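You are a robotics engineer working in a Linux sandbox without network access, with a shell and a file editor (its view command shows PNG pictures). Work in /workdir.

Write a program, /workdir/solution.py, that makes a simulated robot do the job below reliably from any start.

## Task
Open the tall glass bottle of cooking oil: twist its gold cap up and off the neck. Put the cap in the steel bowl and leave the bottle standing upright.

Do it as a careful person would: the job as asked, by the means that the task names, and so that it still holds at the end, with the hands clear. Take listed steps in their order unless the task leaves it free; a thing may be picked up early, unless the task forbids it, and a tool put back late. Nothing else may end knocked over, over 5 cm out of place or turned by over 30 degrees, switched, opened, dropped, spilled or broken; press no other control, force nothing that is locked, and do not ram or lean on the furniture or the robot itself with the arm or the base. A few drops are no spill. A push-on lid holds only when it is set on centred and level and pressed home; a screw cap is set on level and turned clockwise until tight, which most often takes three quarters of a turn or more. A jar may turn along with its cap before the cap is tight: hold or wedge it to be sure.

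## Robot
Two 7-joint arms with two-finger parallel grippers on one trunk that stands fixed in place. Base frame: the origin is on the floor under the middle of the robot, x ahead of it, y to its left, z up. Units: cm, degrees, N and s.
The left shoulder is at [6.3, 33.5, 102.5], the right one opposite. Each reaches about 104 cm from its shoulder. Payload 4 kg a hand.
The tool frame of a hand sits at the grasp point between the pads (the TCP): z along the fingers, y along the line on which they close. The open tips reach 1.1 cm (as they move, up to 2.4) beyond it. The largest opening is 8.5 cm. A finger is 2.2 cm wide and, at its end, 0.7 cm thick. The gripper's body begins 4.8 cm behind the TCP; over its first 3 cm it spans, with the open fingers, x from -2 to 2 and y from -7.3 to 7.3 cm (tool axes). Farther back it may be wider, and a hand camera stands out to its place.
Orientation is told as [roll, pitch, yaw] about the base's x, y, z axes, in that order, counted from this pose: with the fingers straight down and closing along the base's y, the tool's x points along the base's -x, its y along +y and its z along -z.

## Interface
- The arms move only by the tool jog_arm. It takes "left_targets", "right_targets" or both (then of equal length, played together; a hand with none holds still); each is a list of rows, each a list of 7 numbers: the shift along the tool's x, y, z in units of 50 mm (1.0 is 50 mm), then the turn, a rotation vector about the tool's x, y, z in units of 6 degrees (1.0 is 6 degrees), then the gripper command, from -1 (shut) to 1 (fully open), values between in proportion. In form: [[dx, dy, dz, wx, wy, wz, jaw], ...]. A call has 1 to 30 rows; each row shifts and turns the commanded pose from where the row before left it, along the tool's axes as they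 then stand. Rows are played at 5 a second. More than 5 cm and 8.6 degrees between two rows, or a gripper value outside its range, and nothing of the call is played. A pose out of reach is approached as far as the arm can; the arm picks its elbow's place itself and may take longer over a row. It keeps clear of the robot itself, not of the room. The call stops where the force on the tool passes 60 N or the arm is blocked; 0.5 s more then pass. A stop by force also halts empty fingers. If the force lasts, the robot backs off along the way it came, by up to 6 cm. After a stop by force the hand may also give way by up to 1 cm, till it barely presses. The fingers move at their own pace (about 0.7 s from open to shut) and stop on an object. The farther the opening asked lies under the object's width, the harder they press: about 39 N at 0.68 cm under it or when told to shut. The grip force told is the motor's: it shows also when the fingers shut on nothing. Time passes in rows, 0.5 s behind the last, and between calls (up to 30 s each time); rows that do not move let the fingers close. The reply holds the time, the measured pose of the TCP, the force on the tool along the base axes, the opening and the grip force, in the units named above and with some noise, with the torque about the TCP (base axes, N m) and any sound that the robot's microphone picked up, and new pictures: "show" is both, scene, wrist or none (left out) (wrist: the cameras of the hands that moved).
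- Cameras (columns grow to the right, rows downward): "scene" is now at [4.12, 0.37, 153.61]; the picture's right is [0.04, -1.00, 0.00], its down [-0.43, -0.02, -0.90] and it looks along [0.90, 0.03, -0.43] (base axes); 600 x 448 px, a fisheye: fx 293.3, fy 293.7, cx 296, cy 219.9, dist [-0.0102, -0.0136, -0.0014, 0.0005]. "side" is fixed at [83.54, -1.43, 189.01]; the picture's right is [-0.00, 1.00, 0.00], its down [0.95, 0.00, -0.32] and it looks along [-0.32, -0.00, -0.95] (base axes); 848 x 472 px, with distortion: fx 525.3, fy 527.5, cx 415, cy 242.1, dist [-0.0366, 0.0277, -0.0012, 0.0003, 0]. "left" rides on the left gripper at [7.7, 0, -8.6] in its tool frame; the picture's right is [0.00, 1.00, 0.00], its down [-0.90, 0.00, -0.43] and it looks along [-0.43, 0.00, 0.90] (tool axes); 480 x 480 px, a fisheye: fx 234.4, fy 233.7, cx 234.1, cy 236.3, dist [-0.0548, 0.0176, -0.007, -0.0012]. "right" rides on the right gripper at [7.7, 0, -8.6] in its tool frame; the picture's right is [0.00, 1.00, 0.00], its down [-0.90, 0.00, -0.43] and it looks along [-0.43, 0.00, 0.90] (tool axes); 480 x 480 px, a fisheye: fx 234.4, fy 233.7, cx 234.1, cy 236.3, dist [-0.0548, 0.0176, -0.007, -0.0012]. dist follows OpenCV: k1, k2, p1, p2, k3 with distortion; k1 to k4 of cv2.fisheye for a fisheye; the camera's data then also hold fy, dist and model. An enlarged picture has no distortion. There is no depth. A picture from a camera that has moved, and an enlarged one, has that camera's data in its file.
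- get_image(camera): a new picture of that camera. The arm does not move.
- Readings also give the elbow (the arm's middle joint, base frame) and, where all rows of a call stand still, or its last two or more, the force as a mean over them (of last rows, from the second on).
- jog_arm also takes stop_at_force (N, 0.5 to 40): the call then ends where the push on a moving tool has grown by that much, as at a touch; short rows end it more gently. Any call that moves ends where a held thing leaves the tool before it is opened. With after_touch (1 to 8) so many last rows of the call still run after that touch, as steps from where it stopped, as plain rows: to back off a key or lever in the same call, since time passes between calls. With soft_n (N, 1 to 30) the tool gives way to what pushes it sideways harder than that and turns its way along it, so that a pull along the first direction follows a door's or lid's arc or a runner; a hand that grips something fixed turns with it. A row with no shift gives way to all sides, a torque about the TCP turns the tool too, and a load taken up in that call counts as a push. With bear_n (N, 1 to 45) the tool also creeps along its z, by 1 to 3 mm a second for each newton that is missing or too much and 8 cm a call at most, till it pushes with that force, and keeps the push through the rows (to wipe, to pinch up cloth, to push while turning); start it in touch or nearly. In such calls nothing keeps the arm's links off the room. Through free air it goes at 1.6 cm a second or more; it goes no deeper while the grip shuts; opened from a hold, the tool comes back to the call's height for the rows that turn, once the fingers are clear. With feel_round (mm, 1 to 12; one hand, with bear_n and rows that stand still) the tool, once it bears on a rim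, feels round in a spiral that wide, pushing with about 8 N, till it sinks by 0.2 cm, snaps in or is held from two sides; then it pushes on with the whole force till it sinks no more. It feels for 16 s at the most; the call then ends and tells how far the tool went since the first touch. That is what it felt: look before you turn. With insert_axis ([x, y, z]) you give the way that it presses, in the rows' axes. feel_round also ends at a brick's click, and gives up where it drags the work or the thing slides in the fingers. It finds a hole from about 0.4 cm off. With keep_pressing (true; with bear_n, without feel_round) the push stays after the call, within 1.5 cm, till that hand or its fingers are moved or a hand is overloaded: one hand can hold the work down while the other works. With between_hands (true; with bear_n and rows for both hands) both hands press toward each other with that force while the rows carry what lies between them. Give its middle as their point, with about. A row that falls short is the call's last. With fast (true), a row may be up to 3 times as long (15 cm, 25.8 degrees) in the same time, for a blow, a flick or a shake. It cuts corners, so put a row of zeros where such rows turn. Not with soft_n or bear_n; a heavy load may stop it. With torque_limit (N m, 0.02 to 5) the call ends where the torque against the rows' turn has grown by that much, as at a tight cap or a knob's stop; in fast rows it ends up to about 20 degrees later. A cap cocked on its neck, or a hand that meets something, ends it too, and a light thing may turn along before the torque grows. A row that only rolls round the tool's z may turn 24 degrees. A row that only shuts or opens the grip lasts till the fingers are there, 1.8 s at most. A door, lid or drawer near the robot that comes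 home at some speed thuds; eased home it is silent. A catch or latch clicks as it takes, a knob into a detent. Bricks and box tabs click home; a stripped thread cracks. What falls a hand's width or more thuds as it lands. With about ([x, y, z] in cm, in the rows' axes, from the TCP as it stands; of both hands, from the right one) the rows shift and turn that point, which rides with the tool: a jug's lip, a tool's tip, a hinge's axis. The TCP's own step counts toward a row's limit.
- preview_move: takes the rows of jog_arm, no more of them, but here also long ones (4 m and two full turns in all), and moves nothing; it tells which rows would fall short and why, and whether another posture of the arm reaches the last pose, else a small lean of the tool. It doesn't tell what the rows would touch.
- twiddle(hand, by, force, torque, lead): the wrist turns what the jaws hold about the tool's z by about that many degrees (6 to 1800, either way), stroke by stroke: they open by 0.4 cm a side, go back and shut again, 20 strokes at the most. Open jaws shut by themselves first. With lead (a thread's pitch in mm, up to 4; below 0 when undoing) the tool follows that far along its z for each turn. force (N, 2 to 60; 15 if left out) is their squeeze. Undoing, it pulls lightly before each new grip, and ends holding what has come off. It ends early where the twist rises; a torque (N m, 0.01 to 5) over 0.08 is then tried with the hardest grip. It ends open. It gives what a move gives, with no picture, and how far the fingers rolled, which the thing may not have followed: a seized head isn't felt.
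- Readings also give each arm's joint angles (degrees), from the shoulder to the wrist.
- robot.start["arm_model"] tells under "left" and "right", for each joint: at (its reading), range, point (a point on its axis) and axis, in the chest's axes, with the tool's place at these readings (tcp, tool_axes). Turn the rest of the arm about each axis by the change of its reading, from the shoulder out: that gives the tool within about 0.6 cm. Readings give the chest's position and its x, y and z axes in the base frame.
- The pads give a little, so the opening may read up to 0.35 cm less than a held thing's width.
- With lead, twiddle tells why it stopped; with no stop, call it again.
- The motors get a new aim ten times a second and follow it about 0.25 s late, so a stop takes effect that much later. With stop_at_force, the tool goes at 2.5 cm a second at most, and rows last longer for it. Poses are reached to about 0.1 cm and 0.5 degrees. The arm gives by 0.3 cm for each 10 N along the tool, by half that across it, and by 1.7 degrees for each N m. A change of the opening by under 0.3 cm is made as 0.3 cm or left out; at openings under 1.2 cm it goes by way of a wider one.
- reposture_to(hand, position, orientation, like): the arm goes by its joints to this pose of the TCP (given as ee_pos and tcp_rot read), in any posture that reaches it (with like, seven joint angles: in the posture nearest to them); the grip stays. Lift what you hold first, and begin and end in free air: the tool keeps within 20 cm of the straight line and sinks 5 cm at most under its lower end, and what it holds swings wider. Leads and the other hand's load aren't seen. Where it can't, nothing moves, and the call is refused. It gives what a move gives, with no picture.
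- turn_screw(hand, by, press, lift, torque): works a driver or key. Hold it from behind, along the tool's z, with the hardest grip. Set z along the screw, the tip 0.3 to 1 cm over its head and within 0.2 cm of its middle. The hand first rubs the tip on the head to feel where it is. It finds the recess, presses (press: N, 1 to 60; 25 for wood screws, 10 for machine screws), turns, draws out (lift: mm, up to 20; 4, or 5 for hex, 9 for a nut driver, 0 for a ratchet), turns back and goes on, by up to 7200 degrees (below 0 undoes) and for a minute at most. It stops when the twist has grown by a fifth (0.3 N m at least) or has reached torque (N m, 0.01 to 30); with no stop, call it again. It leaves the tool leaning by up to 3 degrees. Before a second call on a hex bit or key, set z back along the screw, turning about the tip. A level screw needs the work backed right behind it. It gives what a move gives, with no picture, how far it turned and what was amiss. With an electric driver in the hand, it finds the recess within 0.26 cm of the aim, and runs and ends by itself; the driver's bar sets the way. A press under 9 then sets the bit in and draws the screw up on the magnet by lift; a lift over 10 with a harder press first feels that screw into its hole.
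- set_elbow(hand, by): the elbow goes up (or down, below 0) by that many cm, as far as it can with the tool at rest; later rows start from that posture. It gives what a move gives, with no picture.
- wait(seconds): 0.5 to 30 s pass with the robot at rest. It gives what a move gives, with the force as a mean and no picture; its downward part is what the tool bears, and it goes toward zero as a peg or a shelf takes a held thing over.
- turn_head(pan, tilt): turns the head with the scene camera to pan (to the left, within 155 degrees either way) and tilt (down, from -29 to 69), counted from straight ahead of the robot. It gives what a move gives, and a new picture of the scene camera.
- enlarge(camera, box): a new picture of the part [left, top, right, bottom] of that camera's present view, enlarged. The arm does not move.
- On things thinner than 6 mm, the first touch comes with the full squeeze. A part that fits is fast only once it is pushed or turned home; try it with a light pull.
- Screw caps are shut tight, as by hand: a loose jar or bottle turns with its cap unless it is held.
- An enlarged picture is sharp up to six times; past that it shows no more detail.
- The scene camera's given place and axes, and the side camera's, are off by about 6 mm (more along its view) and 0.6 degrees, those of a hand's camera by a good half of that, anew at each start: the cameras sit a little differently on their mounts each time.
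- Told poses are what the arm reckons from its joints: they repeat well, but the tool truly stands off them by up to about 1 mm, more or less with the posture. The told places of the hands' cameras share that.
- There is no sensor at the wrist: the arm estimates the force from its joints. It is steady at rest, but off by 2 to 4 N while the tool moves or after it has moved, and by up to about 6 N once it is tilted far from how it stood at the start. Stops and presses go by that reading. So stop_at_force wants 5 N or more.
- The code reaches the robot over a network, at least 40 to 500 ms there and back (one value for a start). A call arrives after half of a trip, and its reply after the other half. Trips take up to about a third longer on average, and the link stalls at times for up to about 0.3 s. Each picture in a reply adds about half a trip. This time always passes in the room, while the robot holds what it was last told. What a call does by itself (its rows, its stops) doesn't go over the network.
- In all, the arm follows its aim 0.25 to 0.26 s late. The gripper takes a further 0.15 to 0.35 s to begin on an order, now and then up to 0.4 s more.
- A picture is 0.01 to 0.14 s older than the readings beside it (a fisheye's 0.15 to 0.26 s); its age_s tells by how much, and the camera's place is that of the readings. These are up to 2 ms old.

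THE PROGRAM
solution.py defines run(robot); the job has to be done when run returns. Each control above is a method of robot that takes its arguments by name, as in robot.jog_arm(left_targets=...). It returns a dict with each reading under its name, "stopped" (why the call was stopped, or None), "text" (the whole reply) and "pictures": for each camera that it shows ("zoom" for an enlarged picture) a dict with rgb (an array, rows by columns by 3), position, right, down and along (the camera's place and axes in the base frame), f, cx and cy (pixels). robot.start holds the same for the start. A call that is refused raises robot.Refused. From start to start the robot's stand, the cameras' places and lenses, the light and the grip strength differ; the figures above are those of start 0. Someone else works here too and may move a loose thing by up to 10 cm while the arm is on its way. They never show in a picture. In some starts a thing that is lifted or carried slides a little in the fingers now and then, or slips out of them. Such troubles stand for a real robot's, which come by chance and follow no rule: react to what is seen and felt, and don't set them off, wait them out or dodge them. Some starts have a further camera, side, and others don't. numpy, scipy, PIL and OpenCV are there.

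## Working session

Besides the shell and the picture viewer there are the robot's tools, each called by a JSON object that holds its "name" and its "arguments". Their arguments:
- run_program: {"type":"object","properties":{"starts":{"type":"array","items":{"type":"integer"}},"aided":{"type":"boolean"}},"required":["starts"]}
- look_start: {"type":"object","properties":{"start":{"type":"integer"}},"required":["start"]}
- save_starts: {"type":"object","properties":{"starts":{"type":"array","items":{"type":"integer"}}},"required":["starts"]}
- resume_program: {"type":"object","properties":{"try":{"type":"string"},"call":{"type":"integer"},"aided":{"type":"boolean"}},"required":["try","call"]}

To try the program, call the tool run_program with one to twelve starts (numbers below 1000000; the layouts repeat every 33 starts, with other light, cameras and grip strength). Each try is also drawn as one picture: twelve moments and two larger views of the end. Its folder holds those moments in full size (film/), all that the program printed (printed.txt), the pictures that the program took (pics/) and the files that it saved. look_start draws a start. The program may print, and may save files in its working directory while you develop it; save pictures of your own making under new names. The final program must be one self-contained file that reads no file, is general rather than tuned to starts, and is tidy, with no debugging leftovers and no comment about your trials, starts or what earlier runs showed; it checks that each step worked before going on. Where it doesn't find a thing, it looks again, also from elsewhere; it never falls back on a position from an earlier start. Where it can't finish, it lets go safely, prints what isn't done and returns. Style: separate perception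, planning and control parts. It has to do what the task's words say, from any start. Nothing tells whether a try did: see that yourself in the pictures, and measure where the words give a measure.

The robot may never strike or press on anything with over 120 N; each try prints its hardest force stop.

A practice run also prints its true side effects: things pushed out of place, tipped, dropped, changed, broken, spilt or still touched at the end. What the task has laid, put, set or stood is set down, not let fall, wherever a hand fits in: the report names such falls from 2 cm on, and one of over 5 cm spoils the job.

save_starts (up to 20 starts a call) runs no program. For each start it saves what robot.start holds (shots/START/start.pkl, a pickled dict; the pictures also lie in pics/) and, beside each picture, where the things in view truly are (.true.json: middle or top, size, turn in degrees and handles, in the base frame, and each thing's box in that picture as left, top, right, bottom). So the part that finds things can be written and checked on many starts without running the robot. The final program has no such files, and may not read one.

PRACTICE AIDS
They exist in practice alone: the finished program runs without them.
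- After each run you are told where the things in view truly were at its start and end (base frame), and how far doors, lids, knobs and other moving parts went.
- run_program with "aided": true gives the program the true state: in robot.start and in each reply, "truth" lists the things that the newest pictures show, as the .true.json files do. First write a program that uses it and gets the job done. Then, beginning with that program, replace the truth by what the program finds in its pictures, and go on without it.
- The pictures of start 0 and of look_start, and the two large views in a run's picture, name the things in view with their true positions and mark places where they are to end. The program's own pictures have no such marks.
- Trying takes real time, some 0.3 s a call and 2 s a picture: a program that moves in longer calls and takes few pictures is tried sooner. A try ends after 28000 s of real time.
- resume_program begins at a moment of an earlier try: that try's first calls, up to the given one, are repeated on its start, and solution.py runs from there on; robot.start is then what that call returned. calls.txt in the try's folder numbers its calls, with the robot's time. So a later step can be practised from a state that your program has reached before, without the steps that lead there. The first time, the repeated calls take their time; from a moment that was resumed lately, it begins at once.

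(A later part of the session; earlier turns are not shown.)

View /workdir/viz/s.png

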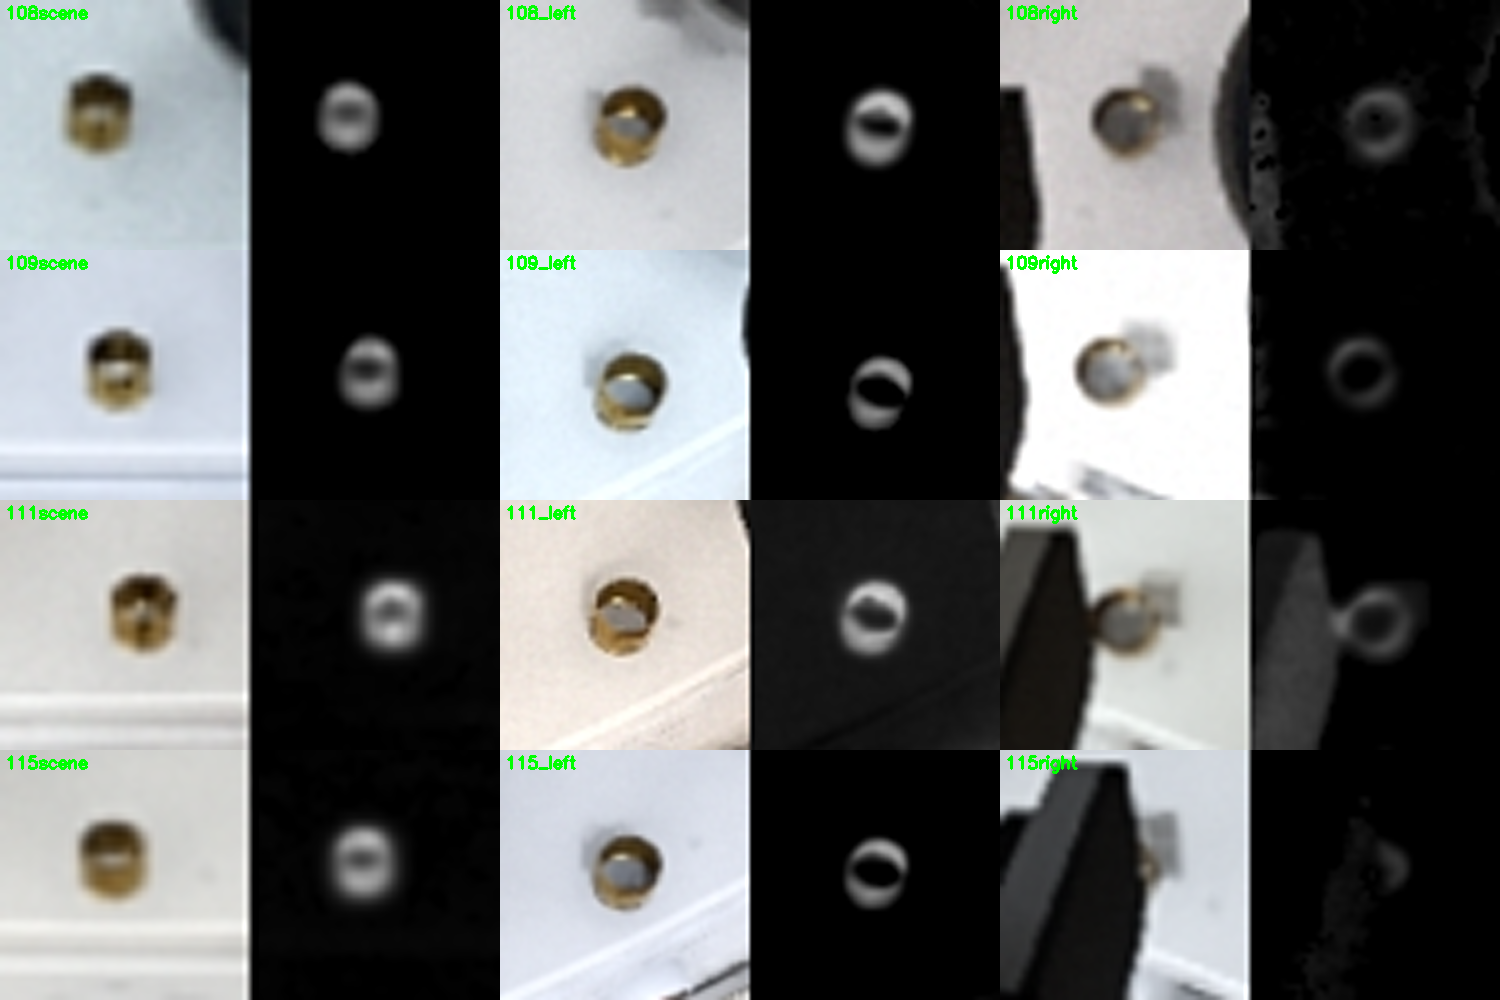

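```bash
cd /workdir && wc -l src/*.py tools/* && cat src/1_head.py src/2_perception.py
```

```text
  103 src/1_head.py
  231 src/2_perception.py
  119 src/3_planning.py
  138 src/4_control.py
  314 src/5_job.py
   57 tools/base.py
    3 tools/build.sh
    8 tools/data.py
   17 tools/dev_drop.py
   33 tools/devwrap.py
   47 tools/kin.py
   11 tools/ptest.py
   15 tools/sheet.py
 1096 total
"""Twist the gold cap off the oil bottle, put it in the steel bowl, leave the bottle standing.

The left hand holds the bottle where it stands. The right hand takes the cap from the side and
undoes it in strokes, swinging round the bottle's axis, then lifts it off and sets it in the bowl.

Parts: geometry, perception (pictures to places), planning (places to hand poses), control (hand
poses to robot calls) and the job itself. Units are cm, degrees and N, in the base frame.
"""
from collections import namedtuple
from functools import cached_property, partial

import cv2
import numpy as np
from scipy.ndimage import map_coordinates, maximum_filter
from scipy.optimize import least_squares
from scipy.spatial.transform import Rotation

# The things.
BOTTLE_HALF_WIDTH = 3.1
BOTTLE_SHOULDER = 23.0
CAP_ABOVE_FOOT = 28.15
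CAP_RADIUS = 1.5
CAP_HEIGHT = 2.0
BOWL_RADIUS = 8.8
BOWL_HEIGHT = 6.5

# The robot.
SHOULDER = {"left": np.array([6.3, 33.5, 102.5]), "right": np.array([6.3, -33.5, 102.5])}
WRIST_TO_TCP = 31.0
WRIST_REACH = 71.5
FULL_OPENING = 8.5


class JobFailed(Exception):
    """A step could not be done."""


# ------------------------------------------------------------------------------------------------
# Geometry
# ------------------------------------------------------------------------------------------------

UP = np.array([0.0, 0.0, 1.0])
FINGERS_DOWN = np.diag([-1.0, 1.0, -1.0])

Pose = namedtuple("Pose", "point axes")


def unit(vectors):
    return vectors / (np.linalg.norm(vectors, axis=-1, keepdims=True) + 1e-9)


def heading(yaw):
    """Level unit vector(s) for the given yaw(s)."""
    yaw = np.radians(yaw)
    return np.stack([np.cos(yaw), np.sin(yaw), np.zeros_like(yaw)], axis=-1)


def yaw_of(vector):
    return float(np.degrees(np.arctan2(vector[1], vector[0])))


def level_distance(a, b):
    return np.linalg.norm((np.asarray(a) - b)[..., :2], axis=-1)


def hand_pose(point, yaw, pitch, back=0.0):
    """Pose that points at `point` from `back` cm away, pitched down, with the camera on top."""
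    sin, cos = np.sin(np.radians(pitch)), np.cos(np.radians(pitch))
    z = cos * heading(yaw) - sin * UP
    x = sin * heading(yaw) + cos * UP
    return Pose(point - back * z, np.column_stack([x, np.cross(z, x), z]))


def shifted(pose, offset):
    return Pose(pose.point + offset, pose.axes)


def turn_between(a, b):
    """Rotation vector in degrees from pose a to pose b, in a's axes."""
    return Rotation.from_matrix(a.axes.T @ b.axes).as_rotvec(degrees=True)


def backed_off(pose, distance):
    return shifted(pose, -distance * pose.axes[:, 2])


def poses_between(a, b, count):
    """`count` evenly spaced poses that lead on from a and end at b."""
    turn = turn_between(a, b)
    return [Pose(a.point + share * (b.point - a.point),
                 a.axes @ Rotation.from_rotvec(share * turn, degrees=True).as_matrix())
            for share in np.arange(1, count + 1) / count]


def grid(centre, reach, step):
    """Level square grid of points round a centre."""
    ticks = np.arange(-reach, reach + step / 2, step)
    x, y = np.meshgrid(ticks, ticks)
    return centre + np.column_stack([x.ravel(), y.ravel(), np.zeros(x.size)])




# ------------------------------------------------------------------------------------------------
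# Perception
# ------------------------------------------------------------------------------------------------

def ramp(values, low, high):
    return np.clip((values - low) / (high - low), 0.0, 1.0)


class View:
    """A picture (fisheye or enlarged) with its camera."""

    def __init__(self, picture):
        self.rgb = np.asarray(picture["rgb"], np.float32)
        self.origin = np.asarray(picture["position"], float)
        self.axes = np.array([picture["right"], picture["down"], picture["along"]], float)
        self.focal = np.array([picture["f"], picture.get("fy", picture["f"])], float)
        self.centre = np.array([picture["cx"], picture["cy"]], float)
        self.size = np.array(self.rgb.shape[1::-1])
        self.fisheye = picture.get("model") == "fisheye"
        self.dist = np.asarray(picture.get("dist", np.zeros(4)), float)

    def _bend(self, angle):
        return angle * np.polyval([*self.dist[::-1], 1.0], angle ** 2)

    def project(self, points):
        local = (np.asarray(points) - self.origin) @ self.axes.T
        across, depth = local[..., :2], local[..., 2:]
        if not self.fisheye:
            return self.centre + self.focal * across / np.maximum(depth, 1e-3)
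        angle = np.minimum(np.arctan2(np.linalg.norm(across, axis=-1, keepdims=True), depth), 1.5)
        return self.centre + self.focal * unit(across) * self._bend(angle)

    def rays(self, pixels):
        across = (np.asarray(pixels, float) - self.centre) / self.focal
        radius = np.linalg.norm(across, axis=-1, keepdims=True)
        angles = np.linspace(0.0, 1.4, 281)
        angle = np.interp(radius, self._bend(angles), angles) if self.fisheye else np.arctan(radius)
        return np.concatenate([unit(across) * np.sin(angle), np.cos(angle)], axis=-1) @ self.axes

    def sample(self, image, points):
        """Values of an image of this view at points in space; 0 outside the picture."""
        pixels = self.project(points)
        return map_coordinates(image, [pixels[..., 1], pixels[..., 0]], order=1)

    def pixels_per_cm(self, point):
        across = unit(np.cross(point - self.origin, self.axes[1]))
        return np.linalg.norm(self.project(point + across) - self.project(point))

    @cached_property
    def amber(self):
        """Saturation of the pixels whose hue is that of gold or oil, 0 for the others."""
        red, green, blue = cv2.split(cv2.GaussianBlur(self.rgb, (0, 0), 0.7))
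        spread = np.maximum(red - blue, 0.0)
        hue = (green - blue) / np.maximum(spread, 1.0)
        return spread / (red + 12.0) * ramp(hue, 0.15, 0.3) * ramp(-hue, -1.2, -1.0)

    @cached_property
    def shade(self):
        """Logarithm of the brightness."""
        return np.log(cv2.GaussianBlur(self.rgb.mean(axis=2), (0, 0), 1.0) + 12.0)


def amber_over(view, feet, sideways, heights, threshold):
    """Amber share of a pattern of points that stands over each foot and faces the camera."""
    across = unit(np.cross(feet - view.origin, UP))
    side, height = (a.reshape(-1, 1, 1) for a in np.meshgrid(sideways, heights))
    values = view.sample(view.amber, feet + side * across + height * UP)
    return ramp(values, threshold - 0.12, threshold + 0.12).mean(axis=0)


def oil_score(view, feet):
    """How much each foot looks like that of an upright bottle: oil, with clear glass over it."""
    oil = amber_over(view, feet, [-1.5, 0.0, 1.5], np.linspace(0.0, 11.0, 8), 0.52)
    beside = amber_over(view, feet, [-5.5, 5.5], [2.0, 5.0, 8.0], 0.52)
    above = amber_over(view, feet, [-0.7, 0.7], [18.0, 20.0, 22.0, 24.0], 0.42)
    return np.maximum(oil - beside, 0.0) * (1.0 - above)


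def cap_score(view, feet):
    """How much each foot has a small gold spot over it, at the height of the cap."""
    cap = amber_over(view, feet, [-1.0, 0.0, 1.0], CAP_ABOVE_FOOT + np.array([-0.6, 0.6]), 0.42)
    return np.maximum(cap - amber_over(view, feet, [-2.6, 2.6], [CAP_ABOVE_FOOT], 0.42), 0.0)


def spot_capped_bottle(view):
    """Rough middle of the cap on its bottle, anywhere in the view."""
    _, _, stats, middles = cv2.connectedComponentsWithStats((view.amber > 0.42).astype("u1"))
    areas = stats[1:, cv2.CC_STAT_AREA]
    spots = middles[1:][(areas >= 15) & (areas < 5000)]
    if not len(spots):
        return None
    ranges = np.geomspace(12.0, 140.0, 200)[:, None]
    caps = (view.origin + view.rays(spots)[:, None] * ranges).reshape(-1, 3)
    feet = caps - CAP_ABOVE_FOOT * UP
    scores = cap_score(view, feet) * oil_score(view, feet)
    return caps[np.argmax(scores)] if scores.max() > 0.25 else None


def find_standing_bottle(views, near, reach):
    """Foot of the upright bottle, with or without its cap; two views have to show it."""
    feet = grid(near, reach, 0.5)
    scores = np.array([oil_score(view, feet) for view in views])
    total = scores.sum(axis=0)
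    top = total >= total.max() - 0.05
    return feet[top].mean(axis=0) if np.sum(scores[:, top].max(axis=1) > 0.3) >= 2 else None


def gold_outline(view, guess):
    """Outline pixels of the gold patch that lies most on the guessed place of the cap."""
    scale = view.pixels_per_cm(guess)
    mask = cv2.morphologyEx((view.amber > 0.36).astype("u1"), cv2.MORPH_OPEN, np.ones((5, 5)))
    highlight = np.ones((1, int(0.4 * scale) * 2 + 1))
    mask = cv2.morphologyEx(mask, cv2.MORPH_CLOSE, highlight)
    rows, columns = np.indices(mask.shape)
    middle = view.project(guess)
    near = np.hypot(columns - middle[0], rows - middle[1]) < 2.0 * scale
    count, labels = cv2.connectedComponents(mask)
    overlaps = np.bincount(labels[near & (mask > 0)], minlength=count)
    if overlaps.max() < 1.5 * scale ** 2:
        return None
    return cv2.convexHull(cv2.findNonZero((labels == overlaps.argmax()).astype("u1")))[:, 0]


def measure_cap(view, guess):
    """Middle of the upright cap, by fitting a cylinder's outline to it in an enlarged view.

    How much of its side shows depends on the view, so that depth is fitted along with the place.
    """
    outline = gold_outline(view, guess)
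    if outline is None:
        return None
    top_rim = CAP_RADIUS * heading(np.arange(0.0, 360.0, 6.0)) + CAP_HEIGHT / 2 * UP
    directions = heading(np.arange(0.0, 360.0, 10.0))[:, :2].T
    extents = (outline @ directions).max(axis=0)
    scale = view.pixels_per_cm(guess)

    def misfit(unknowns):
        rims = unknowns[:3] + np.concatenate([top_rim, top_rim - unknowns[3] * UP])
        return ((view.project(rims) @ directions).max(axis=0) - extents) / scale

    rough = least_squares(misfit, [*guess, CAP_HEIGHT]).x
    fit = least_squares(misfit, rough, loss="cauchy", f_scale=0.03)
    middle, depth = fit.x[:3], fit.x[3]
    cap_shaped = np.mean(np.abs(fit.fun) < 0.1) > 0.65 and abs(depth - CAP_HEIGHT) < 0.7
    near_guess = np.linalg.norm(middle - guess) < 0.25 * np.linalg.norm(guess - view.origin)
    return middle if cap_shaped and near_guess else None


def cancel_camera_error(sightings):
    """Place of a thing from (place seen, hand pose) pairs taken round it with one hand's camera.

    The camera's error turns with the hand, so views from different sides tell it from the place.
    """
    rows = [np.hstack([np.eye(3), pose.axes]) for _, pose in sightings]
    values = [seen for seen, _ in sightings]
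    error_is_small = 0.25 * np.eye(6)[3:]
    solution = np.linalg.lstsq(np.vstack([*rows, error_is_small]),
                               np.concatenate([*values, np.zeros(3)]), rcond=None)[0]
    return solution[:3]


def measure_bottle_yaw(view, foot):
    """Yaw (modulo 90) of the square bottle, from the near outline of its foot."""
    normals = heading(yaw_of(view.origin - foot) + np.linspace(-75.0, 75.0, 31))
    middles = grid(foot, 2.4, 0.15)[:, None]
    best_score, best_yaw = 0.4, None
    for yaw in np.arange(0.0, 90.0, 3.0):
        sides = heading(np.array([yaw, yaw + 90.0]))
        reach = BOTTLE_HALF_WIDTH / (np.abs(normals @ sides.T) ** 6).sum(axis=1) ** (1 / 6)
        inside, outside = (view.sample(view.amber, middles + (reach + gap)[:, None] * normals)
                           for gap in (-0.2, 0.2))
        score = (ramp(inside, 0.2, 0.5) - ramp(outside, 0.2, 0.5)).mean(axis=1).max()
        if score > best_score:
            best_score, best_yaw = score, yaw
    return best_yaw


def rim_score(view, feet):
    """Share of the rim that is dark inside and light outside, for bowls standing at `feet`."""
    ring = heading(np.arange(0.0, 360.0, 10.0))
    rims = feet[:, None] + BOWL_HEIGHT * UP
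    inside = view.sample(view.shade, rims + (BOWL_RADIUS - 1.1) * ring)
    outside = view.sample(view.shade, rims + (BOWL_RADIUS + 0.6) * ring)
    return (np.clip((outside - inside) / 0.8, -1.0, 1.0) * (inside > 0)).mean(axis=1)


def find_bowl(views, near, reach):
    """Middle of the bowl's foot, on the level of `near` and within reach of it."""
    feet = grid(near, reach, 1.0)
    feet = grid(feet[np.argmax(sum(rim_score(view, feet) for view in views))], 2.0, 0.2)
    scores = np.array([rim_score(view, feet) for view in views])
    total = scores.sum(axis=0)
    top = total >= total.max() - 0.02
    return feet[top].mean(axis=0) if scores[:, top].max() > 0.5 else None


def gold_spot_score(view, points):
    """How much each point looks like the middle of a gold spot of the cap's size."""
    toward = points - view.origin
    across = unit(np.cross(toward, view.axes[1]))
    down = unit(np.cross(toward, across))
    angles = np.radians(np.arange(0.0, 360.0, 30.0)).reshape(-1, 1, 1)
    ring = np.cos(angles) * across + np.sin(angles) * down
    core, edge, around = (ramp(view.sample(view.amber, points + radius * ring), 0.3, 0.55).mean(0)
                          for radius in (0.5, 1.1, 3.0))
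    return (core + edge) / 2 - around


def behind_oil(view, spots, foot):
    """Which spots on the table have the bottle's oil on or before them in this view."""
    way = unit(spots - view.origin)
    column = foot + np.arange(0.0, 13.0, 3.0)[:, None] * UP - view.origin
    return np.linalg.norm(np.cross(way[:, None], column), axis=-1).min(axis=1) < 4.5


def find_loose_cap(views, near, reach, foot):
    """Spot on the table where the cap lies; of several views, two have to agree."""
    spots = grid(near, reach, 0.4)
    scores = np.array([gold_spot_score(view, spots + CAP_HEIGHT / 2 * UP)
                       * ~behind_oil(view, spots, foot) for view in views])
    side = int(round(np.sqrt(len(spots))))
    seen_near = maximum_filter(scores.reshape(-1, side, side), (1, 9, 9)) > 0.4
    agreed = seen_near.sum(axis=0).ravel() >= min(2, len(views))
    if not agreed.any():
        return None
    total = np.where(agreed, scores.sum(axis=0), -np.inf)
    best = np.argmax(total)
    top = (total >= total[best] - 0.1) & (level_distance(spots, spots[best]) < 2.0)
    return spots[top].mean(axis=0)
```

```bash
cd /workdir && cat src/3_planning.py src/4_control.py
```

```text
# ------------------------------------------------------------------------------------------------
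# Planning
# ------------------------------------------------------------------------------------------------

# Where each hand waits and looks: offset from the bottle's foot, yaw, pitch and posture.
READY = {"left": ([-29.0, 15.0, 31.0], -25.0, 15.0, [25, 35, -35, 120, -50, -60, 30]),
         "right": ([-25.0, -11.0, 43.0], 20.0, 42.0, [10, 5, -10, 85, 10, 50, -10])}

HOLD_HEIGHT = 13.3  # Over the bowl's rim and under the hand that works on the cap.
HOLD_PITCH = 3.0
HOLD_STANDOFFS = (20.0, 13.5, 8.5)
ELBOW_HEIGHT = 23.0  # The right elbow, out and down to here, stays off the left arm.
CAP_STANDOFF = 11.5
CAP_OPENING = 5.5
HOVER_HEIGHTS = (20.0, 12.0)
PICK_HEIGHT = 2.9
SET_DOWN_PITCH = 67.0  # Clears the bowl's rim, and the cap settles top up.

# The hand as balls (x, y, z, radius) in tool axes: fingers, linkage, body, camera and wrist.
HAND_BALLS = np.array([[0.0, 3.0, 0.7, 1.2], [0.0, -3.0, 0.7, 1.2],
                       [0.0, 4.2, -3.0, 1.7], [0.0, -4.2, -3.0, 1.7],
                       [0.0, 4.8, -6.3, 2.2], [0.0, -4.8, -6.3, 2.2],
                       [-2.5, 0.0, -9.7, 3.5], [7.5, 0.0, -8.7, 2.8], [4.2, 0.0, -15.5, 4.8],
                       [0.0, 0.0, -19.0, 4.8], [0.0, 0.0, -25.0, 4.8], [0.0, 0.0, -31.0, 5.5]])


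class Swing(namedtuple("Swing", "cap pitch first last")):
    """The arc on which the right hand goes round the cap, from yaw `first` to yaw `last`."""

    def pose(self, yaw, back=0.0):
        return hand_pose(self.cap + 0.15 * UP, yaw, self.pitch, back + 0.6)

    def arc(self, start, end, back=0.0):
        count = int(np.ceil(abs(end - start) / 6.0)) + 1
        return [self.pose(yaw, back) for yaw in np.linspace(start, end, count)]


def within_reach(side, pose):
    return np.linalg.norm(backed_off(pose, WRIST_TO_TCP).point - SHOULDER[side]) <= WRIST_REACH


def ready_pose(side, foot):
    offset, yaw, pitch, _ = READY[side]
    return hand_pose(foot + offset, yaw, pitch)


def hold_pose(foot, yaw, back=0.0):
    return hand_pose(foot + HOLD_HEIGHT * UP, yaw, HOLD_PITCH, back)


def off_square(yaw, bottle_yaw):
    return abs((yaw - bottle_yaw + 45.0) % 90.0 - 45.0)


def plan_hold_yaw(foot, bottle_yaw):
    """Yaw within the left hand's reach at which it meets the bottle most squarely."""
    yaws = [yaw for yaw in np.arange(-50.0, 12.0, 2.0) if within_reach("left", hold_pose(foot, yaw))]
    if not yaws:
        raise JobFailed("the bottle is out of the left hand's reach")
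    return min(yaws, key=lambda yaw: off_square(yaw, bottle_yaw))


def plan_swing(cap):
    """The steepest swing of a useful width; a steep one stays well over the holding hand."""
    yaws = yaw_of(cap - SHOULDER["right"]) + np.arange(-22.0, 39.0, 2.0)
    for pitch in (25.0, 22.0, 19.0, 16.0):
        swing = Swing(cap, pitch, yaws[0], yaws[-1])
        reached = [yaw for yaw in yaws if within_reach("right", swing.pose(yaw))]
        if reached and reached[-1] - reached[0] >= 30.0:
            return swing._replace(first=reached[0], last=reached[-1])
    raise JobFailed("the cap is out of the right hand's reach")


def clearance(poses, foot, bowl):
    """Least gap between the hand at these poses and the bottle, the bowl's wall and the table."""
    balls = np.array([pose.point + HAND_BALLS[:, :3] @ pose.axes.T for pose in poses])
    heights = balls[..., 2] - foot[2]

    def gap(sideways, top):
        return np.hypot(np.maximum(sideways, 0.0), np.maximum(heights - top, 0.0))

    from_axis = level_distance(balls, foot)
    gaps = np.min([gap(from_axis - 1.3 * BOTTLE_HALF_WIDTH, BOTTLE_SHOULDER),
                   gap(from_axis - CAP_RADIUS, CAP_ABOVE_FOOT + CAP_HEIGHT / 2),
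                   gap(np.abs(level_distance(balls, bowl) - BOWL_RADIUS), BOWL_HEIGHT),
                   heights + 1.0], axis=0)
    return (gaps - HAND_BALLS[:, 3]).min()


def plan_retreat(lifted, foot, bowl):
    """Where the lifted cap waits for the left hand to leave: over the bowl, if that lies back."""
    over_bowl = shifted(lifted, (bowl - lifted.point) * [1.0, 1.0, 0.0])
    forward = heading(yaw_of(lifted.axes[:, 2]))
    if (foot - bowl) @ forward > 6.0 and within_reach("right", over_bowl):
        return over_bowl
    return shifted(lifted, -12.0 * forward)


def plan_descent(start, spot, foot, bowl):
    """The right hand's way down onto a spot on the table: two poses to look from and the lowest."""
    best_score, best = -np.inf, None
    for pitch in np.arange(85.0, 35.0, -6.0):
        for veer in np.arange(-45.0, 61.0, 15.0):
            yaw = yaw_of(spot - SHOULDER["right"]) + veer
            poses = [hand_pose(spot + HOVER_HEIGHTS[0] * UP, yaw, pitch - 12.0),
                     hand_pose(spot + HOVER_HEIGHTS[1] * UP, yaw, pitch),
                     hand_pose(spot + PICK_HEIGHT * UP, yaw, pitch)]
            if not all(within_reach("right", pose) for pose in poses):
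                continue
            way = [pose for a, b in zip([start, *poses], poses) for pose in poses_between(a, b, 6)]
            gap = clearance(way, foot, bowl)
            score = min(gap, 1.0) - 0.03 * abs(pitch - SET_DOWN_PITCH) - 0.005 * abs(veer)
            if gap > 0.0 and score > best_score:
                best_score, best = score, poses
    if best is None:
        raise JobFailed("the right hand has no clear way down within its reach")
    return best


# ------------------------------------------------------------------------------------------------
# Control
# ------------------------------------------------------------------------------------------------

ROW_SHIFT = 5.0
ROW_TURN = 6.0
MOST_ROWS = 30


class Link:
    """Makes the robot's calls and keeps its latest readings."""

    def __init__(self, robot):
        self.robot = robot
        self.readings = dict(robot.start)

    def call(self, name, **arguments):
        try:
            reply = getattr(self.robot, name)(**arguments)
        except self.robot.Refused as refusal:
            raise JobFailed(f"{name} was refused: {refusal}") from refusal
        self.readings.update(reply)
        return reply


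class Cameras:
    def __init__(self, link):
        self.link = link

    def look(self, camera):
        return View(self.link.call("get_image", camera=camera)["pictures"][camera])

    def turn_head(self, pan, tilt):
        return View(self.link.call("turn_head", pan=pan, tilt=tilt)["pictures"]["scene"])

    def zoom(self, camera, point, radius, view=None):
        """Enlarged view of what lies within `radius` of a point; `view` is the present view."""
        view = view or self.look(camera)
        half = np.clip(radius * view.pixels_per_cm(point), 12.0, 150.0)
        middle = np.clip(view.project(point), half, view.size - half)
        box = [int(edge) for edge in (*(middle - half), *(middle + half))]
        return View(self.link.call("enlarge", camera=camera, box=box)["pictures"]["zoom"])


class Arm:
    def __init__(self, link, side):
        self.link = link
        self.side = side
        self.jaw = 1.0

    def _read(self, name):
        return np.asarray(self.link.readings[f"{self.side}_{name}"], float)

    @property
    def pose(self):
        turn = Rotation.from_euler("xyz", self._read("tcp_rot"), degrees=True)
        return Pose(self._read("ee_pos"), turn.as_matrix() @ FINGERS_DOWN)

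    @property
    def yaw(self):
        return yaw_of(self.pose.axes[:, 2])

    @property
    def width(self):
        return float(self._read("width"))

    @property
    def shut(self):
        return self.jaw == -1.0

    @property
    def holding(self):
        return self.shut and self.width > 1.0

    def _jog(self, rows, **options):
        return self.link.call("jog_arm", **{f"{self.side}_targets": rows}, **options)["stopped"]

    def play(self, poses, **options):
        """One row for each step from pose to pose. Returns why the call was stopped, if it was."""
        rows = [[*(a.axes.T @ (b.point - a.point) / ROW_SHIFT).tolist(),
                 *(turn_between(a, b) / ROW_TURN).tolist(), self.jaw]
                for a, b in zip(poses, poses[1:])]
        return self._jog(rows, **options)

    def head_for(self, goal, step=2.5, **options):
        """Go straight for a pose, `step` cm a row. Returns why the call was stopped, if it was."""
        start = self.pose
        count = max(np.linalg.norm(goal.point - start.point) / step,
                    np.linalg.norm(turn_between(start, goal)) / ROW_TURN, 1)
        count = min(int(np.ceil(count)), MOST_ROWS)
        return self.play([start, *poses_between(start, goal, count)], **options)

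    def _arrive(self, goal, stopped):
        if not stopped and np.linalg.norm(self.pose.point - goal.point) > 0.2:
            stopped = self.head_for(goal)
        if stopped or np.linalg.norm(self.pose.point - goal.point) > 0.7:
            raise JobFailed(f"the {self.side} hand did not arrive: {stopped or 'it fell short'}")

    def move(self, goal, step=2.5):
        self._arrive(goal, self.head_for(goal, step))

    def follow(self, poses):
        """Go along an arc of poses, of which the first is about the present one."""
        if np.linalg.norm(turn_between(self.pose, poses[-1])) > 2.0:
            self._arrive(poses[-1], self.play([self.pose, *poses[1:]]))

    def reposture(self, goal, like):
        turn = Rotation.from_matrix(goal.axes @ FINGERS_DOWN)
        reply = self.link.call("reposture_to", hand=self.side, position=goal.point.tolist(),
                               orientation=turn.as_euler("xyz", degrees=True).tolist(), like=like)
        self._arrive(goal, reply["stopped"])

    def lower_elbow(self, height):
        """Swing the elbow outward and down to a height, unless it is about there."""
        by = float(height - self._read("elbow")[2])
        if by < -3.0:
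            self.link.call("set_elbow", hand=self.side, by=by)

    def open(self, width=FULL_OPENING):
        self.jaw = 2.0 * width / FULL_OPENING - 1.0
        for _ in range(3):
            self._jog([[0.0] * 6 + [self.jaw]])
            if self.width > width - 0.5:
                return
        raise JobFailed(f"the {self.side} hand did not open")

    def grip(self, least, most):
        """Shut the fingers; what they hold has to be between `least` and `most` cm wide."""
        self.jaw = -1.0
        for _ in range(2):
            self._jog([[0.0] * 6 + [self.jaw]])
            if self.width <= most:
                break
        if not least <= self.width <= most:
            raise JobFailed(f"the {self.side} hand shut to {self.width:.1f} cm, "
                            f"not to between {least} and {most}")
```

```bash
cd /workdir && cat src/5_job.py; cat tools/devwrap.py tools/dev_drop.py tools/ptest.py tools/build.sh /tmp/t9.py /tmp/edit.py
```

```text
# ------------------------------------------------------------------------------------------------
# The job
# ------------------------------------------------------------------------------------------------

HEAD_VIEWS = ((0.0, 35.0), (-30.0, 30.0), (30.0, 30.0), (0.0, 15.0), (0.0, 50.0))
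LOOKOUTS = (("right", [16.0, -10.0, -8.0]), ("left", [8.0, 12.0, 4.0]),
            ("right", [18.0, -22.0, -12.0]), ("right", [6.0, 8.0, -2.0]))
SEARCH_REACH = 32.0
ATTEMPTS = 5
MOST_LOOKS = 14
FIRST_PULL_AFTER = 285.0
MOST_TURN = 1100.0


class Job:
    def __init__(self, robot):
        link = Link(robot)
        self.cameras = Cameras(link)
        self.left, self.right = Arm(link, "left"), Arm(link, "right")
        self.foot = None  # Middle of the bottle's foot, on the table.
        self.bowl = None  # Middle of the bowl's foot.
        self.carrying = False  # The cap is off and in the right hand.
        self.turned = 0.0
        self.opened = self.cap_in_bowl = self.bottle_stands = False

    # Looking for things.

    def sight_capped_bottle(self, camera, view):
        """Foot of the capped bottle as one camera sees it, or None."""
        rough = spot_capped_bottle(view)
        if rough is None:
            return None
        cap = measure_cap(self.cameras.zoom(camera, rough, 3.2, view), rough)
        if cap is None:
            return None
        foot = cap - CAP_ABOVE_FOOT * UP
        return foot if self.foot is None or abs(foot[2] - self.foot[2]) < 4.0 else None

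    def sight_with_any(self, cameras):
        feet = (self.sight_capped_bottle(camera, self.cameras.look(camera)) for camera in cameras)
        return next((foot for foot in feet if foot is not None), None)

    def search_capped_bottle(self):
        """Look all round for the capped bottle, if need be with the hands moved aside."""
        for aside in (0.0, 10.0):
            if aside:
                self.left.move(shifted(self.left.pose, [0.0, aside, 0.0]))
                self.right.move(shifted(self.right.pose, [0.0, -aside, 0.0]))
            for pan, tilt in HEAD_VIEWS:
                foot = self.sight_capped_bottle("scene", self.cameras.turn_head(pan, tilt))
                if foot is not None:
                    return foot
            self.cameras.turn_head(*HEAD_VIEWS[0])
            foot = self.sight_with_any(("left", "right"))
            if foot is not None:
                return foot
        raise JobFailed("the capped bottle was not found")

    def search(self, finder, name):
        """Look for a thing on the table with all cameras, and from more places till it is found."""
        views = [self.cameras.look(camera) for camera in ("scene", "left", "right")]
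        lookouts = list(LOOKOUTS)
        while (place := finder(views, self.foot, SEARCH_REACH)) is None:
            if not lookouts:
                raise JobFailed(f"the {name} was not found")
            side, offset = lookouts.pop(0)
            arm, ready = getattr(self, side), ready_pose(side, self.foot)
            arm.move(shifted(ready, offset))
            views.append(self.cameras.look(side))
            arm.move(ready)
        return place

    # Opening the bottle.

    def approach_bottle(self):
        """Bring the left hand up in stages, looking again at each. Returns the yaw to go in at."""
        yaw, stage = plan_hold_yaw(self.foot, 0.0), 0
        for _ in range(MOST_LOOKS):
            self.left.move(hold_pose(self.foot, yaw, HOLD_STANDOFFS[stage]))
            view = self.cameras.look("left")
            foot = self.sight_capped_bottle("left", view)
            if foot is None:
                foot = self.sight_with_any(("right", "scene"))
            if foot is None:
                raise JobFailed("the bottle was lost from sight")
            moved, self.foot = level_distance(foot, self.foot), foot
            if moved > 2.5:
                ahead = (foot - self.left.pose.point) @ heading(yaw)
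                self.left.move(backed_off(self.left.pose, max(HOLD_STANDOFFS[1] - ahead, 0.0)))
                yaw, stage = plan_hold_yaw(foot, yaw), min(stage, 1)
            elif stage < len(HOLD_STANDOFFS) - 1:
                stage += 1
            else:
                bottle_yaw = measure_bottle_yaw(view, foot)
                square = yaw if bottle_yaw is None else plan_hold_yaw(foot, bottle_yaw)
                if abs(square - yaw) <= 10.0:
                    return yaw
                self.left.move(hold_pose(foot, yaw, HOLD_STANDOFFS[1]))
                yaw, stage = square, 1
        raise JobFailed("the bottle did not stay in one place")

    def hold_bottle(self):
        self.left.open()
        yaw = self.approach_bottle()
        self.left.move(hold_pose(self.foot, yaw, HOLD_STANDOFFS[-1] - 1.5))
        self.left.move(hold_pose(self.foot, yaw, 0.4), step=1.5)
        self.left.grip(5.6, 7.0)

    def reach_for_cap(self):
        """Measure the cap from both ends of the swing and put the open fingers round it."""
        swing = plan_swing(self.foot + CAP_ABOVE_FOOT * UP)
        self.right.open(CAP_OPENING)
        self.right.move(swing.pose(swing.first, CAP_STANDOFF))
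        sightings = []
        for share in (0.0, 1.0, 0.7, 0.3):
            yaw = swing.first + share * (swing.last - swing.first)
            self.right.follow(swing.arc(self.right.yaw, yaw, CAP_STANDOFF))
            seen = measure_cap(self.cameras.zoom("right", swing.cap, 4.5), swing.cap)
            if seen is not None:
                sightings.append((seen, self.right.pose))
            if len(sightings) == 2:
                break
        if not sightings:
            raise JobFailed("the cap was not seen on the bottle")
        cap = cancel_camera_error(sightings)
        cap[2] = (cap[2] + swing.cap[2]) / 2
        self.foot[2] = self.bowl[2] = cap[2] - CAP_ABOVE_FOOT
        swing = swing._replace(cap=cap)
        self.right.follow(swing.arc(self.right.yaw, swing.last, CAP_STANDOFF))
        self.right.move(swing.pose(swing.last, 4.0))
        self.right.move(swing.pose(swing.last), step=1.0)
        return swing

    def cap_comes_up(self):
        """Pull lightly: a free cap rises with the right hand, a fast one lifts the left one too."""
        def hands_apart():
            return self.right.pose.point[2] - self.left.pose.point[2]

        start, before = self.right.pose, hands_apart()
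        rise = [start, *poses_between(start, shifted(start, 0.8 * UP), 4)]
        stopped = self.right.play(rise)
        if stopped:
            raise JobFailed(f"the pull on the cap was stopped: {stopped}")
        if hands_apart() - before > 0.45:
            return True
        self.right.play(rise[::-1])
        return False

    def unscrew(self, swing):
        """Turn the cap anticlockwise, stroke by stroke, till it is free."""
        while self.turned < MOST_TURN:
            self.right.lower_elbow(self.foot[2] + ELBOW_HEIGHT)
            self.right.follow(swing.arc(self.right.yaw, swing.first))
            self.right.grip(2.7, 3.7)
            start = self.right.yaw
            stopped = self.right.play(swing.arc(swing.first, swing.last))
            stroke = self.right.yaw - start
            self.turned += stroke
            if stroke < 15.0 or not (self.left.holding and self.right.holding):
                raise JobFailed(f"a stroke on the cap failed: {stopped or 'it fell short'}")
            if self.turned > FIRST_PULL_AFTER and self.cap_comes_up():
                return
            self.right.open(CAP_OPENING)
        raise JobFailed("the cap did not come free")

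    def open_bottle(self):
        self.hold_bottle()
        self.unscrew(self.reach_for_cap())
        self.opened = self.carrying = True
        self.right.move(shifted(self.right.pose, 2.7 * UP), step=0.5)
        self.right.move(plan_retreat(self.right.pose, self.foot, self.bowl), step=2.0)
        self.withdraw(self.left)
        if not self.carrying:
            raise JobFailed("the cap slipped from the hand")

    # Bringing the cap to the bowl.

    def close_in(self, spot, sight):
        """Come down over a spot that `sight` finds anew at each stage. Returns the lowest pose."""
        stage = 0
        for _ in range(MOST_LOOKS):
            poses = plan_descent(self.right.pose, spot, self.foot, self.bowl)
            self.right.move(poses[stage], step=2.0)
            seen = sight(spot)
            moved, spot = level_distance(seen, spot), seen
            if moved < 2.0 and stage == len(HOVER_HEIGHTS) - 1:
                return Pose(spot + PICK_HEIGHT * UP, poses[-1].axes)
            if moved < 2.0:
                stage += 1
        raise JobFailed("the hand's goal did not stay in one place")

    def sight_bowl(self, near):
        for camera in ("right", "scene"):
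            bowl = find_bowl([self.cameras.look(camera)], near, 15.0)
            if bowl is not None:
                self.bowl = bowl
                return bowl
        raise JobFailed("the bowl was lost from sight")

    def sight_loose_cap(self, near, reach=8.0):
        view = self.cameras.zoom("right", near, reach + 4.0)
        spot = find_loose_cap([view], near, reach, self.foot)
        if spot is None:
            raise JobFailed("the cap was not seen where it should lie")
        return spot

    def lower_cap(self, lowest):
        """Lower the held cap till it bears on something. True if that is at the table's level."""
        touched = (self.right.head_for(shifted(lowest, 2.2 * UP), step=1.0, stop_at_force=9.0)
                   or self.right.head_for(shifted(lowest, -2.2 * UP), step=0.2, stop_at_force=5.0))
        if not self.right.holding:
            raise JobFailed("the cap slipped from the hand")
        return bool(touched) and self.right.pose.point[2] < lowest.point[2] + 1.8

    def set_cap_in_bowl(self):
        lowest = self.close_in(self.bowl, self.sight_bowl)
        hover = self.right.pose
        landed = self.lower_cap(lowest)
        if not landed or level_distance(self.sight_bowl(self.bowl), self.right.pose.point) > 4.0:
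            raise JobFailed("the cap did not reach the bottom of the bowl")
        self.right.open(CAP_OPENING - 0.5)
        self.carrying = False
        self.right.move(hover, step=1.5)
        self.sight_loose_cap(self.bowl, reach=4.5)
        self.cap_in_bowl = True

    def pick_up_cap(self, spot):
        self.right.open(CAP_OPENING)
        lowest = self.close_in(spot, self.sight_loose_cap)
        hover = self.right.pose
        self.right.head_for(lowest, step=1.0, stop_at_force=7.0)
        self.right.grip(1.6, 4.0)
        self.carrying = True
        self.right.move(hover, step=1.5)

    def fetch_cap(self):
        """Get the cap into the right hand from wherever it is, unless it lies in the bowl."""
        foot = self.sight_with_any(("left", "right", "scene"))
        if foot is None and not self.opened:
            foot = self.search_capped_bottle()
        if foot is not None:
            self.foot, self.opened = foot, False
            self.open_bottle()
            return
        self.foot = self.search(find_standing_bottle, "upright bottle")
        spot = self.search(partial(find_loose_cap, foot=self.foot), "cap")
        self.cap_in_bowl = level_distance(spot, self.bowl) < BOWL_RADIUS - 3.0
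        if not self.cap_in_bowl:
            self.pick_up_cap(spot)

    # Getting clear.

    def withdraw(self, arm):
        """Draw a hand straight back and take it to where it waits; only a carried cap is kept."""
        self.carrying = self.carrying and self.right.holding
        keeps_cap = self.carrying and arm is self.right
        if arm.shut and not keeps_cap:
            arm.open(FULL_OPENING if arm.width > 4.5 else CAP_OPENING)
        ready = ready_pose(arm.side, self.foot)
        if np.linalg.norm(arm.pose.point - ready.point) > 3.0:
            arm.head_for(backed_off(arm.pose, 9.0), step=1.5)
            arm.move(ready)

    def set_cap_aside(self):
        """Set a cap that is still in the hand down where the bowl was last seen."""
        self.lower_cap(self.close_in(self.bowl, lambda spot: spot))
        self.carrying = False

    def clear_hands(self):
        for arm in (self.right, self.left):
            try_step(self.withdraw, arm)

    # The whole.

    def attempt(self):
        self.bowl = self.search(find_bowl, "bowl")
        if not self.carrying:
            self.fetch_cap()
        if self.carrying:
            self.set_cap_in_bowl()

    def work(self):
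        self.foot = self.search_capped_bottle()
        for arm in (self.left, self.right):
            arm.reposture(ready_pose(arm.side, self.foot), READY[arm.side][-1])
        for _ in range(ATTEMPTS):
            try_step(self.attempt)
            self.clear_hands()
            if self.cap_in_bowl:
                break
        if self.carrying:
            try_step(self.set_cap_aside)
            self.clear_hands()
        self.search(find_standing_bottle, "upright bottle")
        self.bottle_stands = True


def try_step(step, *arguments):
    """Do a step; if it fails, say why."""
    try:
        step(*arguments)
    except JobFailed as reason:
        print(f"Setback: {reason}.")


def run(robot):
    job = Job(robot)
    try_step(job.work)
    goals = {"opening the bottle": job.opened,
             "putting the cap in the bowl": job.cap_in_bowl,
             "seeing that the bottle stands upright": job.bottle_stands}
    missed = [goal for goal, reached in goals.items() if not reached]
    print(f"Not done: {'; '.join(missed)}." if missed
          else "Done: the cap lies in the bowl and the open bottle stands upright.")


# ---- development wrapper (not part of the final program)
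import pickle as _pk, json as _js, sys as _sys
np.set_printoptions(precision=2,suppress=True,linewidth=170,formatter={'float':lambda v:'%.2f'%v})
_LOG=open('log.txt','w',buffering=1); _known={}; _n=[0]; _idx=[]
def _log(*a): print(*a,file=_LOG)
_call=Link.call
def _logged(self,name,**k):
    who=_sys._getframe(1)
    while who and not isinstance(who.f_locals.get('self'),Job): who=who.f_back
    who=who.f_code.co_name if who else '?'
    o=_call(self,name,**k); r=self.readings
    for t in o.get('truth') or []:
        if t['name'] in('lid','canola oil bottle','steel bowl'):
            old=_known.get(t['name'])
            if old is None or np.linalg.norm(np.subtract(old['centre'],t['centre']))>.3: _log('    TRUTH',t['name'],t['centre'],t['yaw'],t['tilt'])
            _known[t['name']]=t
    for c,p in (o.get('pictures') or {}).items():
        _pk.dump(dict(pic=p,read={a:b for a,b in r.items() if a not in('pictures','arm_model')}),open(f'p{_n[0]:03d}_{c}.pkl','wb'))
        _idx.append((_n[0],f"{who}_{k.get('camera','scene')}{'_zoom' if c=='zoom' else ''}",dict(_known))); _log('   pic',_n[0],_idx[-1][1]); _n[0]+=1; _js.dump(_idx,open('log.json','w'))
    h=k.get('hand') or ('left' if 'left_targets' in k else 'right' if 'right_targets' in k else None)
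    if h:
        a=Arm(self,h); z=a.pose.axes[:,2]
        _log(f"{r['t']:6.1f} {who:16s} {name[:3]} {h[0]} p{a.pose.point} y{a.yaw:.0f} p{np.degrees(-np.arcsin(z[2])):.0f} F{r[h+'_contact_force']} w{a.width} e{np.round(r[h+'_elbow']).astype(int).tolist()} q{np.round(r[h+'_joint angles']).astype(int).tolist()} {o['stopped'] or ''}")
    return o
Link.call=_logged
def _trace(name):
    f=globals()[name]
    def g(*a,**k):
        r=f(*a,**k); _log('   ',name,'->',r); return r
    globals()[name]=g
for _f in ('spot_capped_bottle','measure_cap','cancel_camera_error','measure_bottle_yaw','find_bowl','find_loose_cap','find_standing_bottle','plan_swing'): _trace(_f)

# ---- development: let the cap fall once, somewhere on its way
_rng=np.random.default_rng(); _state={'dropped':False}
_set=Job.set_cap_in_bowl
def _dropping(self):
    if not _state['dropped']:
        _state['dropped']=True; arm=self.right
        kind=[0,0,1,1,2][_rng.integers(5)]
        where=[arm.pose.point, self.foot+[_rng.uniform(-14,-9),_rng.uniform(3,12),_rng.uniform(5,7)], self.foot+[_rng.uniform(5,8),_rng.uniform(-20,-12),_rng.uniform(5,7)]][kind]
        _log('DROP',kind,where); print('drop',kind,where)
        if kind:
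            arm.move(hand_pose(self.foot+[-13,-8,30],20,35)); 
            arm.move(hand_pose(where+[0,0,14],yaw_of(where-SHOULDER['right']),40)); arm.move(hand_pose(where,yaw_of(where-SHOULDER['right']),45))
        arm._jog([[0.]*6+[.2]]); arm._jog([[0.]*6+[-1.]])
        raise JobFailed('(test) cap let fall')
    _set(self)
Job.set_cap_in_bowl=_dropping
import sys,time,os; sys.path.insert(0,'/workdir/tools')
from data import *; from sheet import sheet
exec(open('/workdir/src/1_head.py').read()+open('/workdir/src/2_perception.py').read())
np.set_printoptions(precision=2,suppress=True,linewidth=150)
def stats(name,E):
    ok=np.array([e for e in E if e is not None]); print(name,'n',len(E),'miss',len(E)-len(ok),*(('mean',ok.mean(0),'sd',ok.std(0),'max',np.abs(ok).max(0)) if len(ok) else ()))
def cap_of(k): return np.array(k['canola oil bottle']['centre'])+[0,0,13.75]
import re
def true_foot(d):
    t=open(f'/workdir/runs/{d}/log.txt').read(); m=re.findall(r'cancel_camera_error -> \[(\S+) (\S+)',t)[0]
    x,y=map(float,m); return np.array([81. if x<83.5 else 86., -5. if y<-2.5 else 0., 85.])
#!/bin/bash
# build.sh [extra files appended]
cd /workdir && cat src/[1-5]_*.py "$@" > solution.py && python3 -m py_compile solution.py && wc -l solution.py
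exec(open('/workdir/tools/ptest.py').read())
L=[];lab=[]
for s in (108,109,111,115):
    allit=list(items(f'014_start{s}','search_*','<listcomp>*','sight_loose*'))
    it=[x for x in allit if x[1].startswith(('search_','<listcomp>')) and 'capped' not in x[1]][9:12]
    k=it[0][3]; c=np.array(k['lid']['centre']); foot=cap_of(k)-28.15*UP
    spots=grid(foot,32,.4); o=[]
    for d,tag,p,k,r in it:
        v=View(p); sc=gold_spot_score(v,spots+UP); m=behind_oil(v,spots,foot); near=level_distance(spots,c)<2.5
        o.append('%s true %.2f masked %.2f'%(tag[-5:],sc[near].max(),m[near].mean()))
        u=v.project(c).astype(int); h=int(6*v.pixels_per_cm(c)); L.append(np.hstack([p['rgb'][u[1]-h:u[1]+h,u[0]-h:u[0]+h],np.dstack([300*v.amber[u[1]-h:u[1]+h,u[0]-h:u[0]+h]]*3)])); lab.append(d[9:]+tag[-5:])
    print(s,c,k['lid']['tilt'],' | '.join(o))
sheet(L,'/workdir/viz/s.png',3,500,lab)
def sub(f,*pairs):
    f='/workdir/'+f; s=open(f).read()
    for a,b in pairs:
        assert s.count(a)==1,(f,a,s.count(a)); s=s.replace(a,b)
    open(f,'w').write(s)
def between(f,a,b,new):
    f='/workdir/'+f; s=open(f).read(); i=s.index(a); j=s.index(b,i) if b else len(s); open(f,'w').write(s[:i]+new+s[j:])
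```

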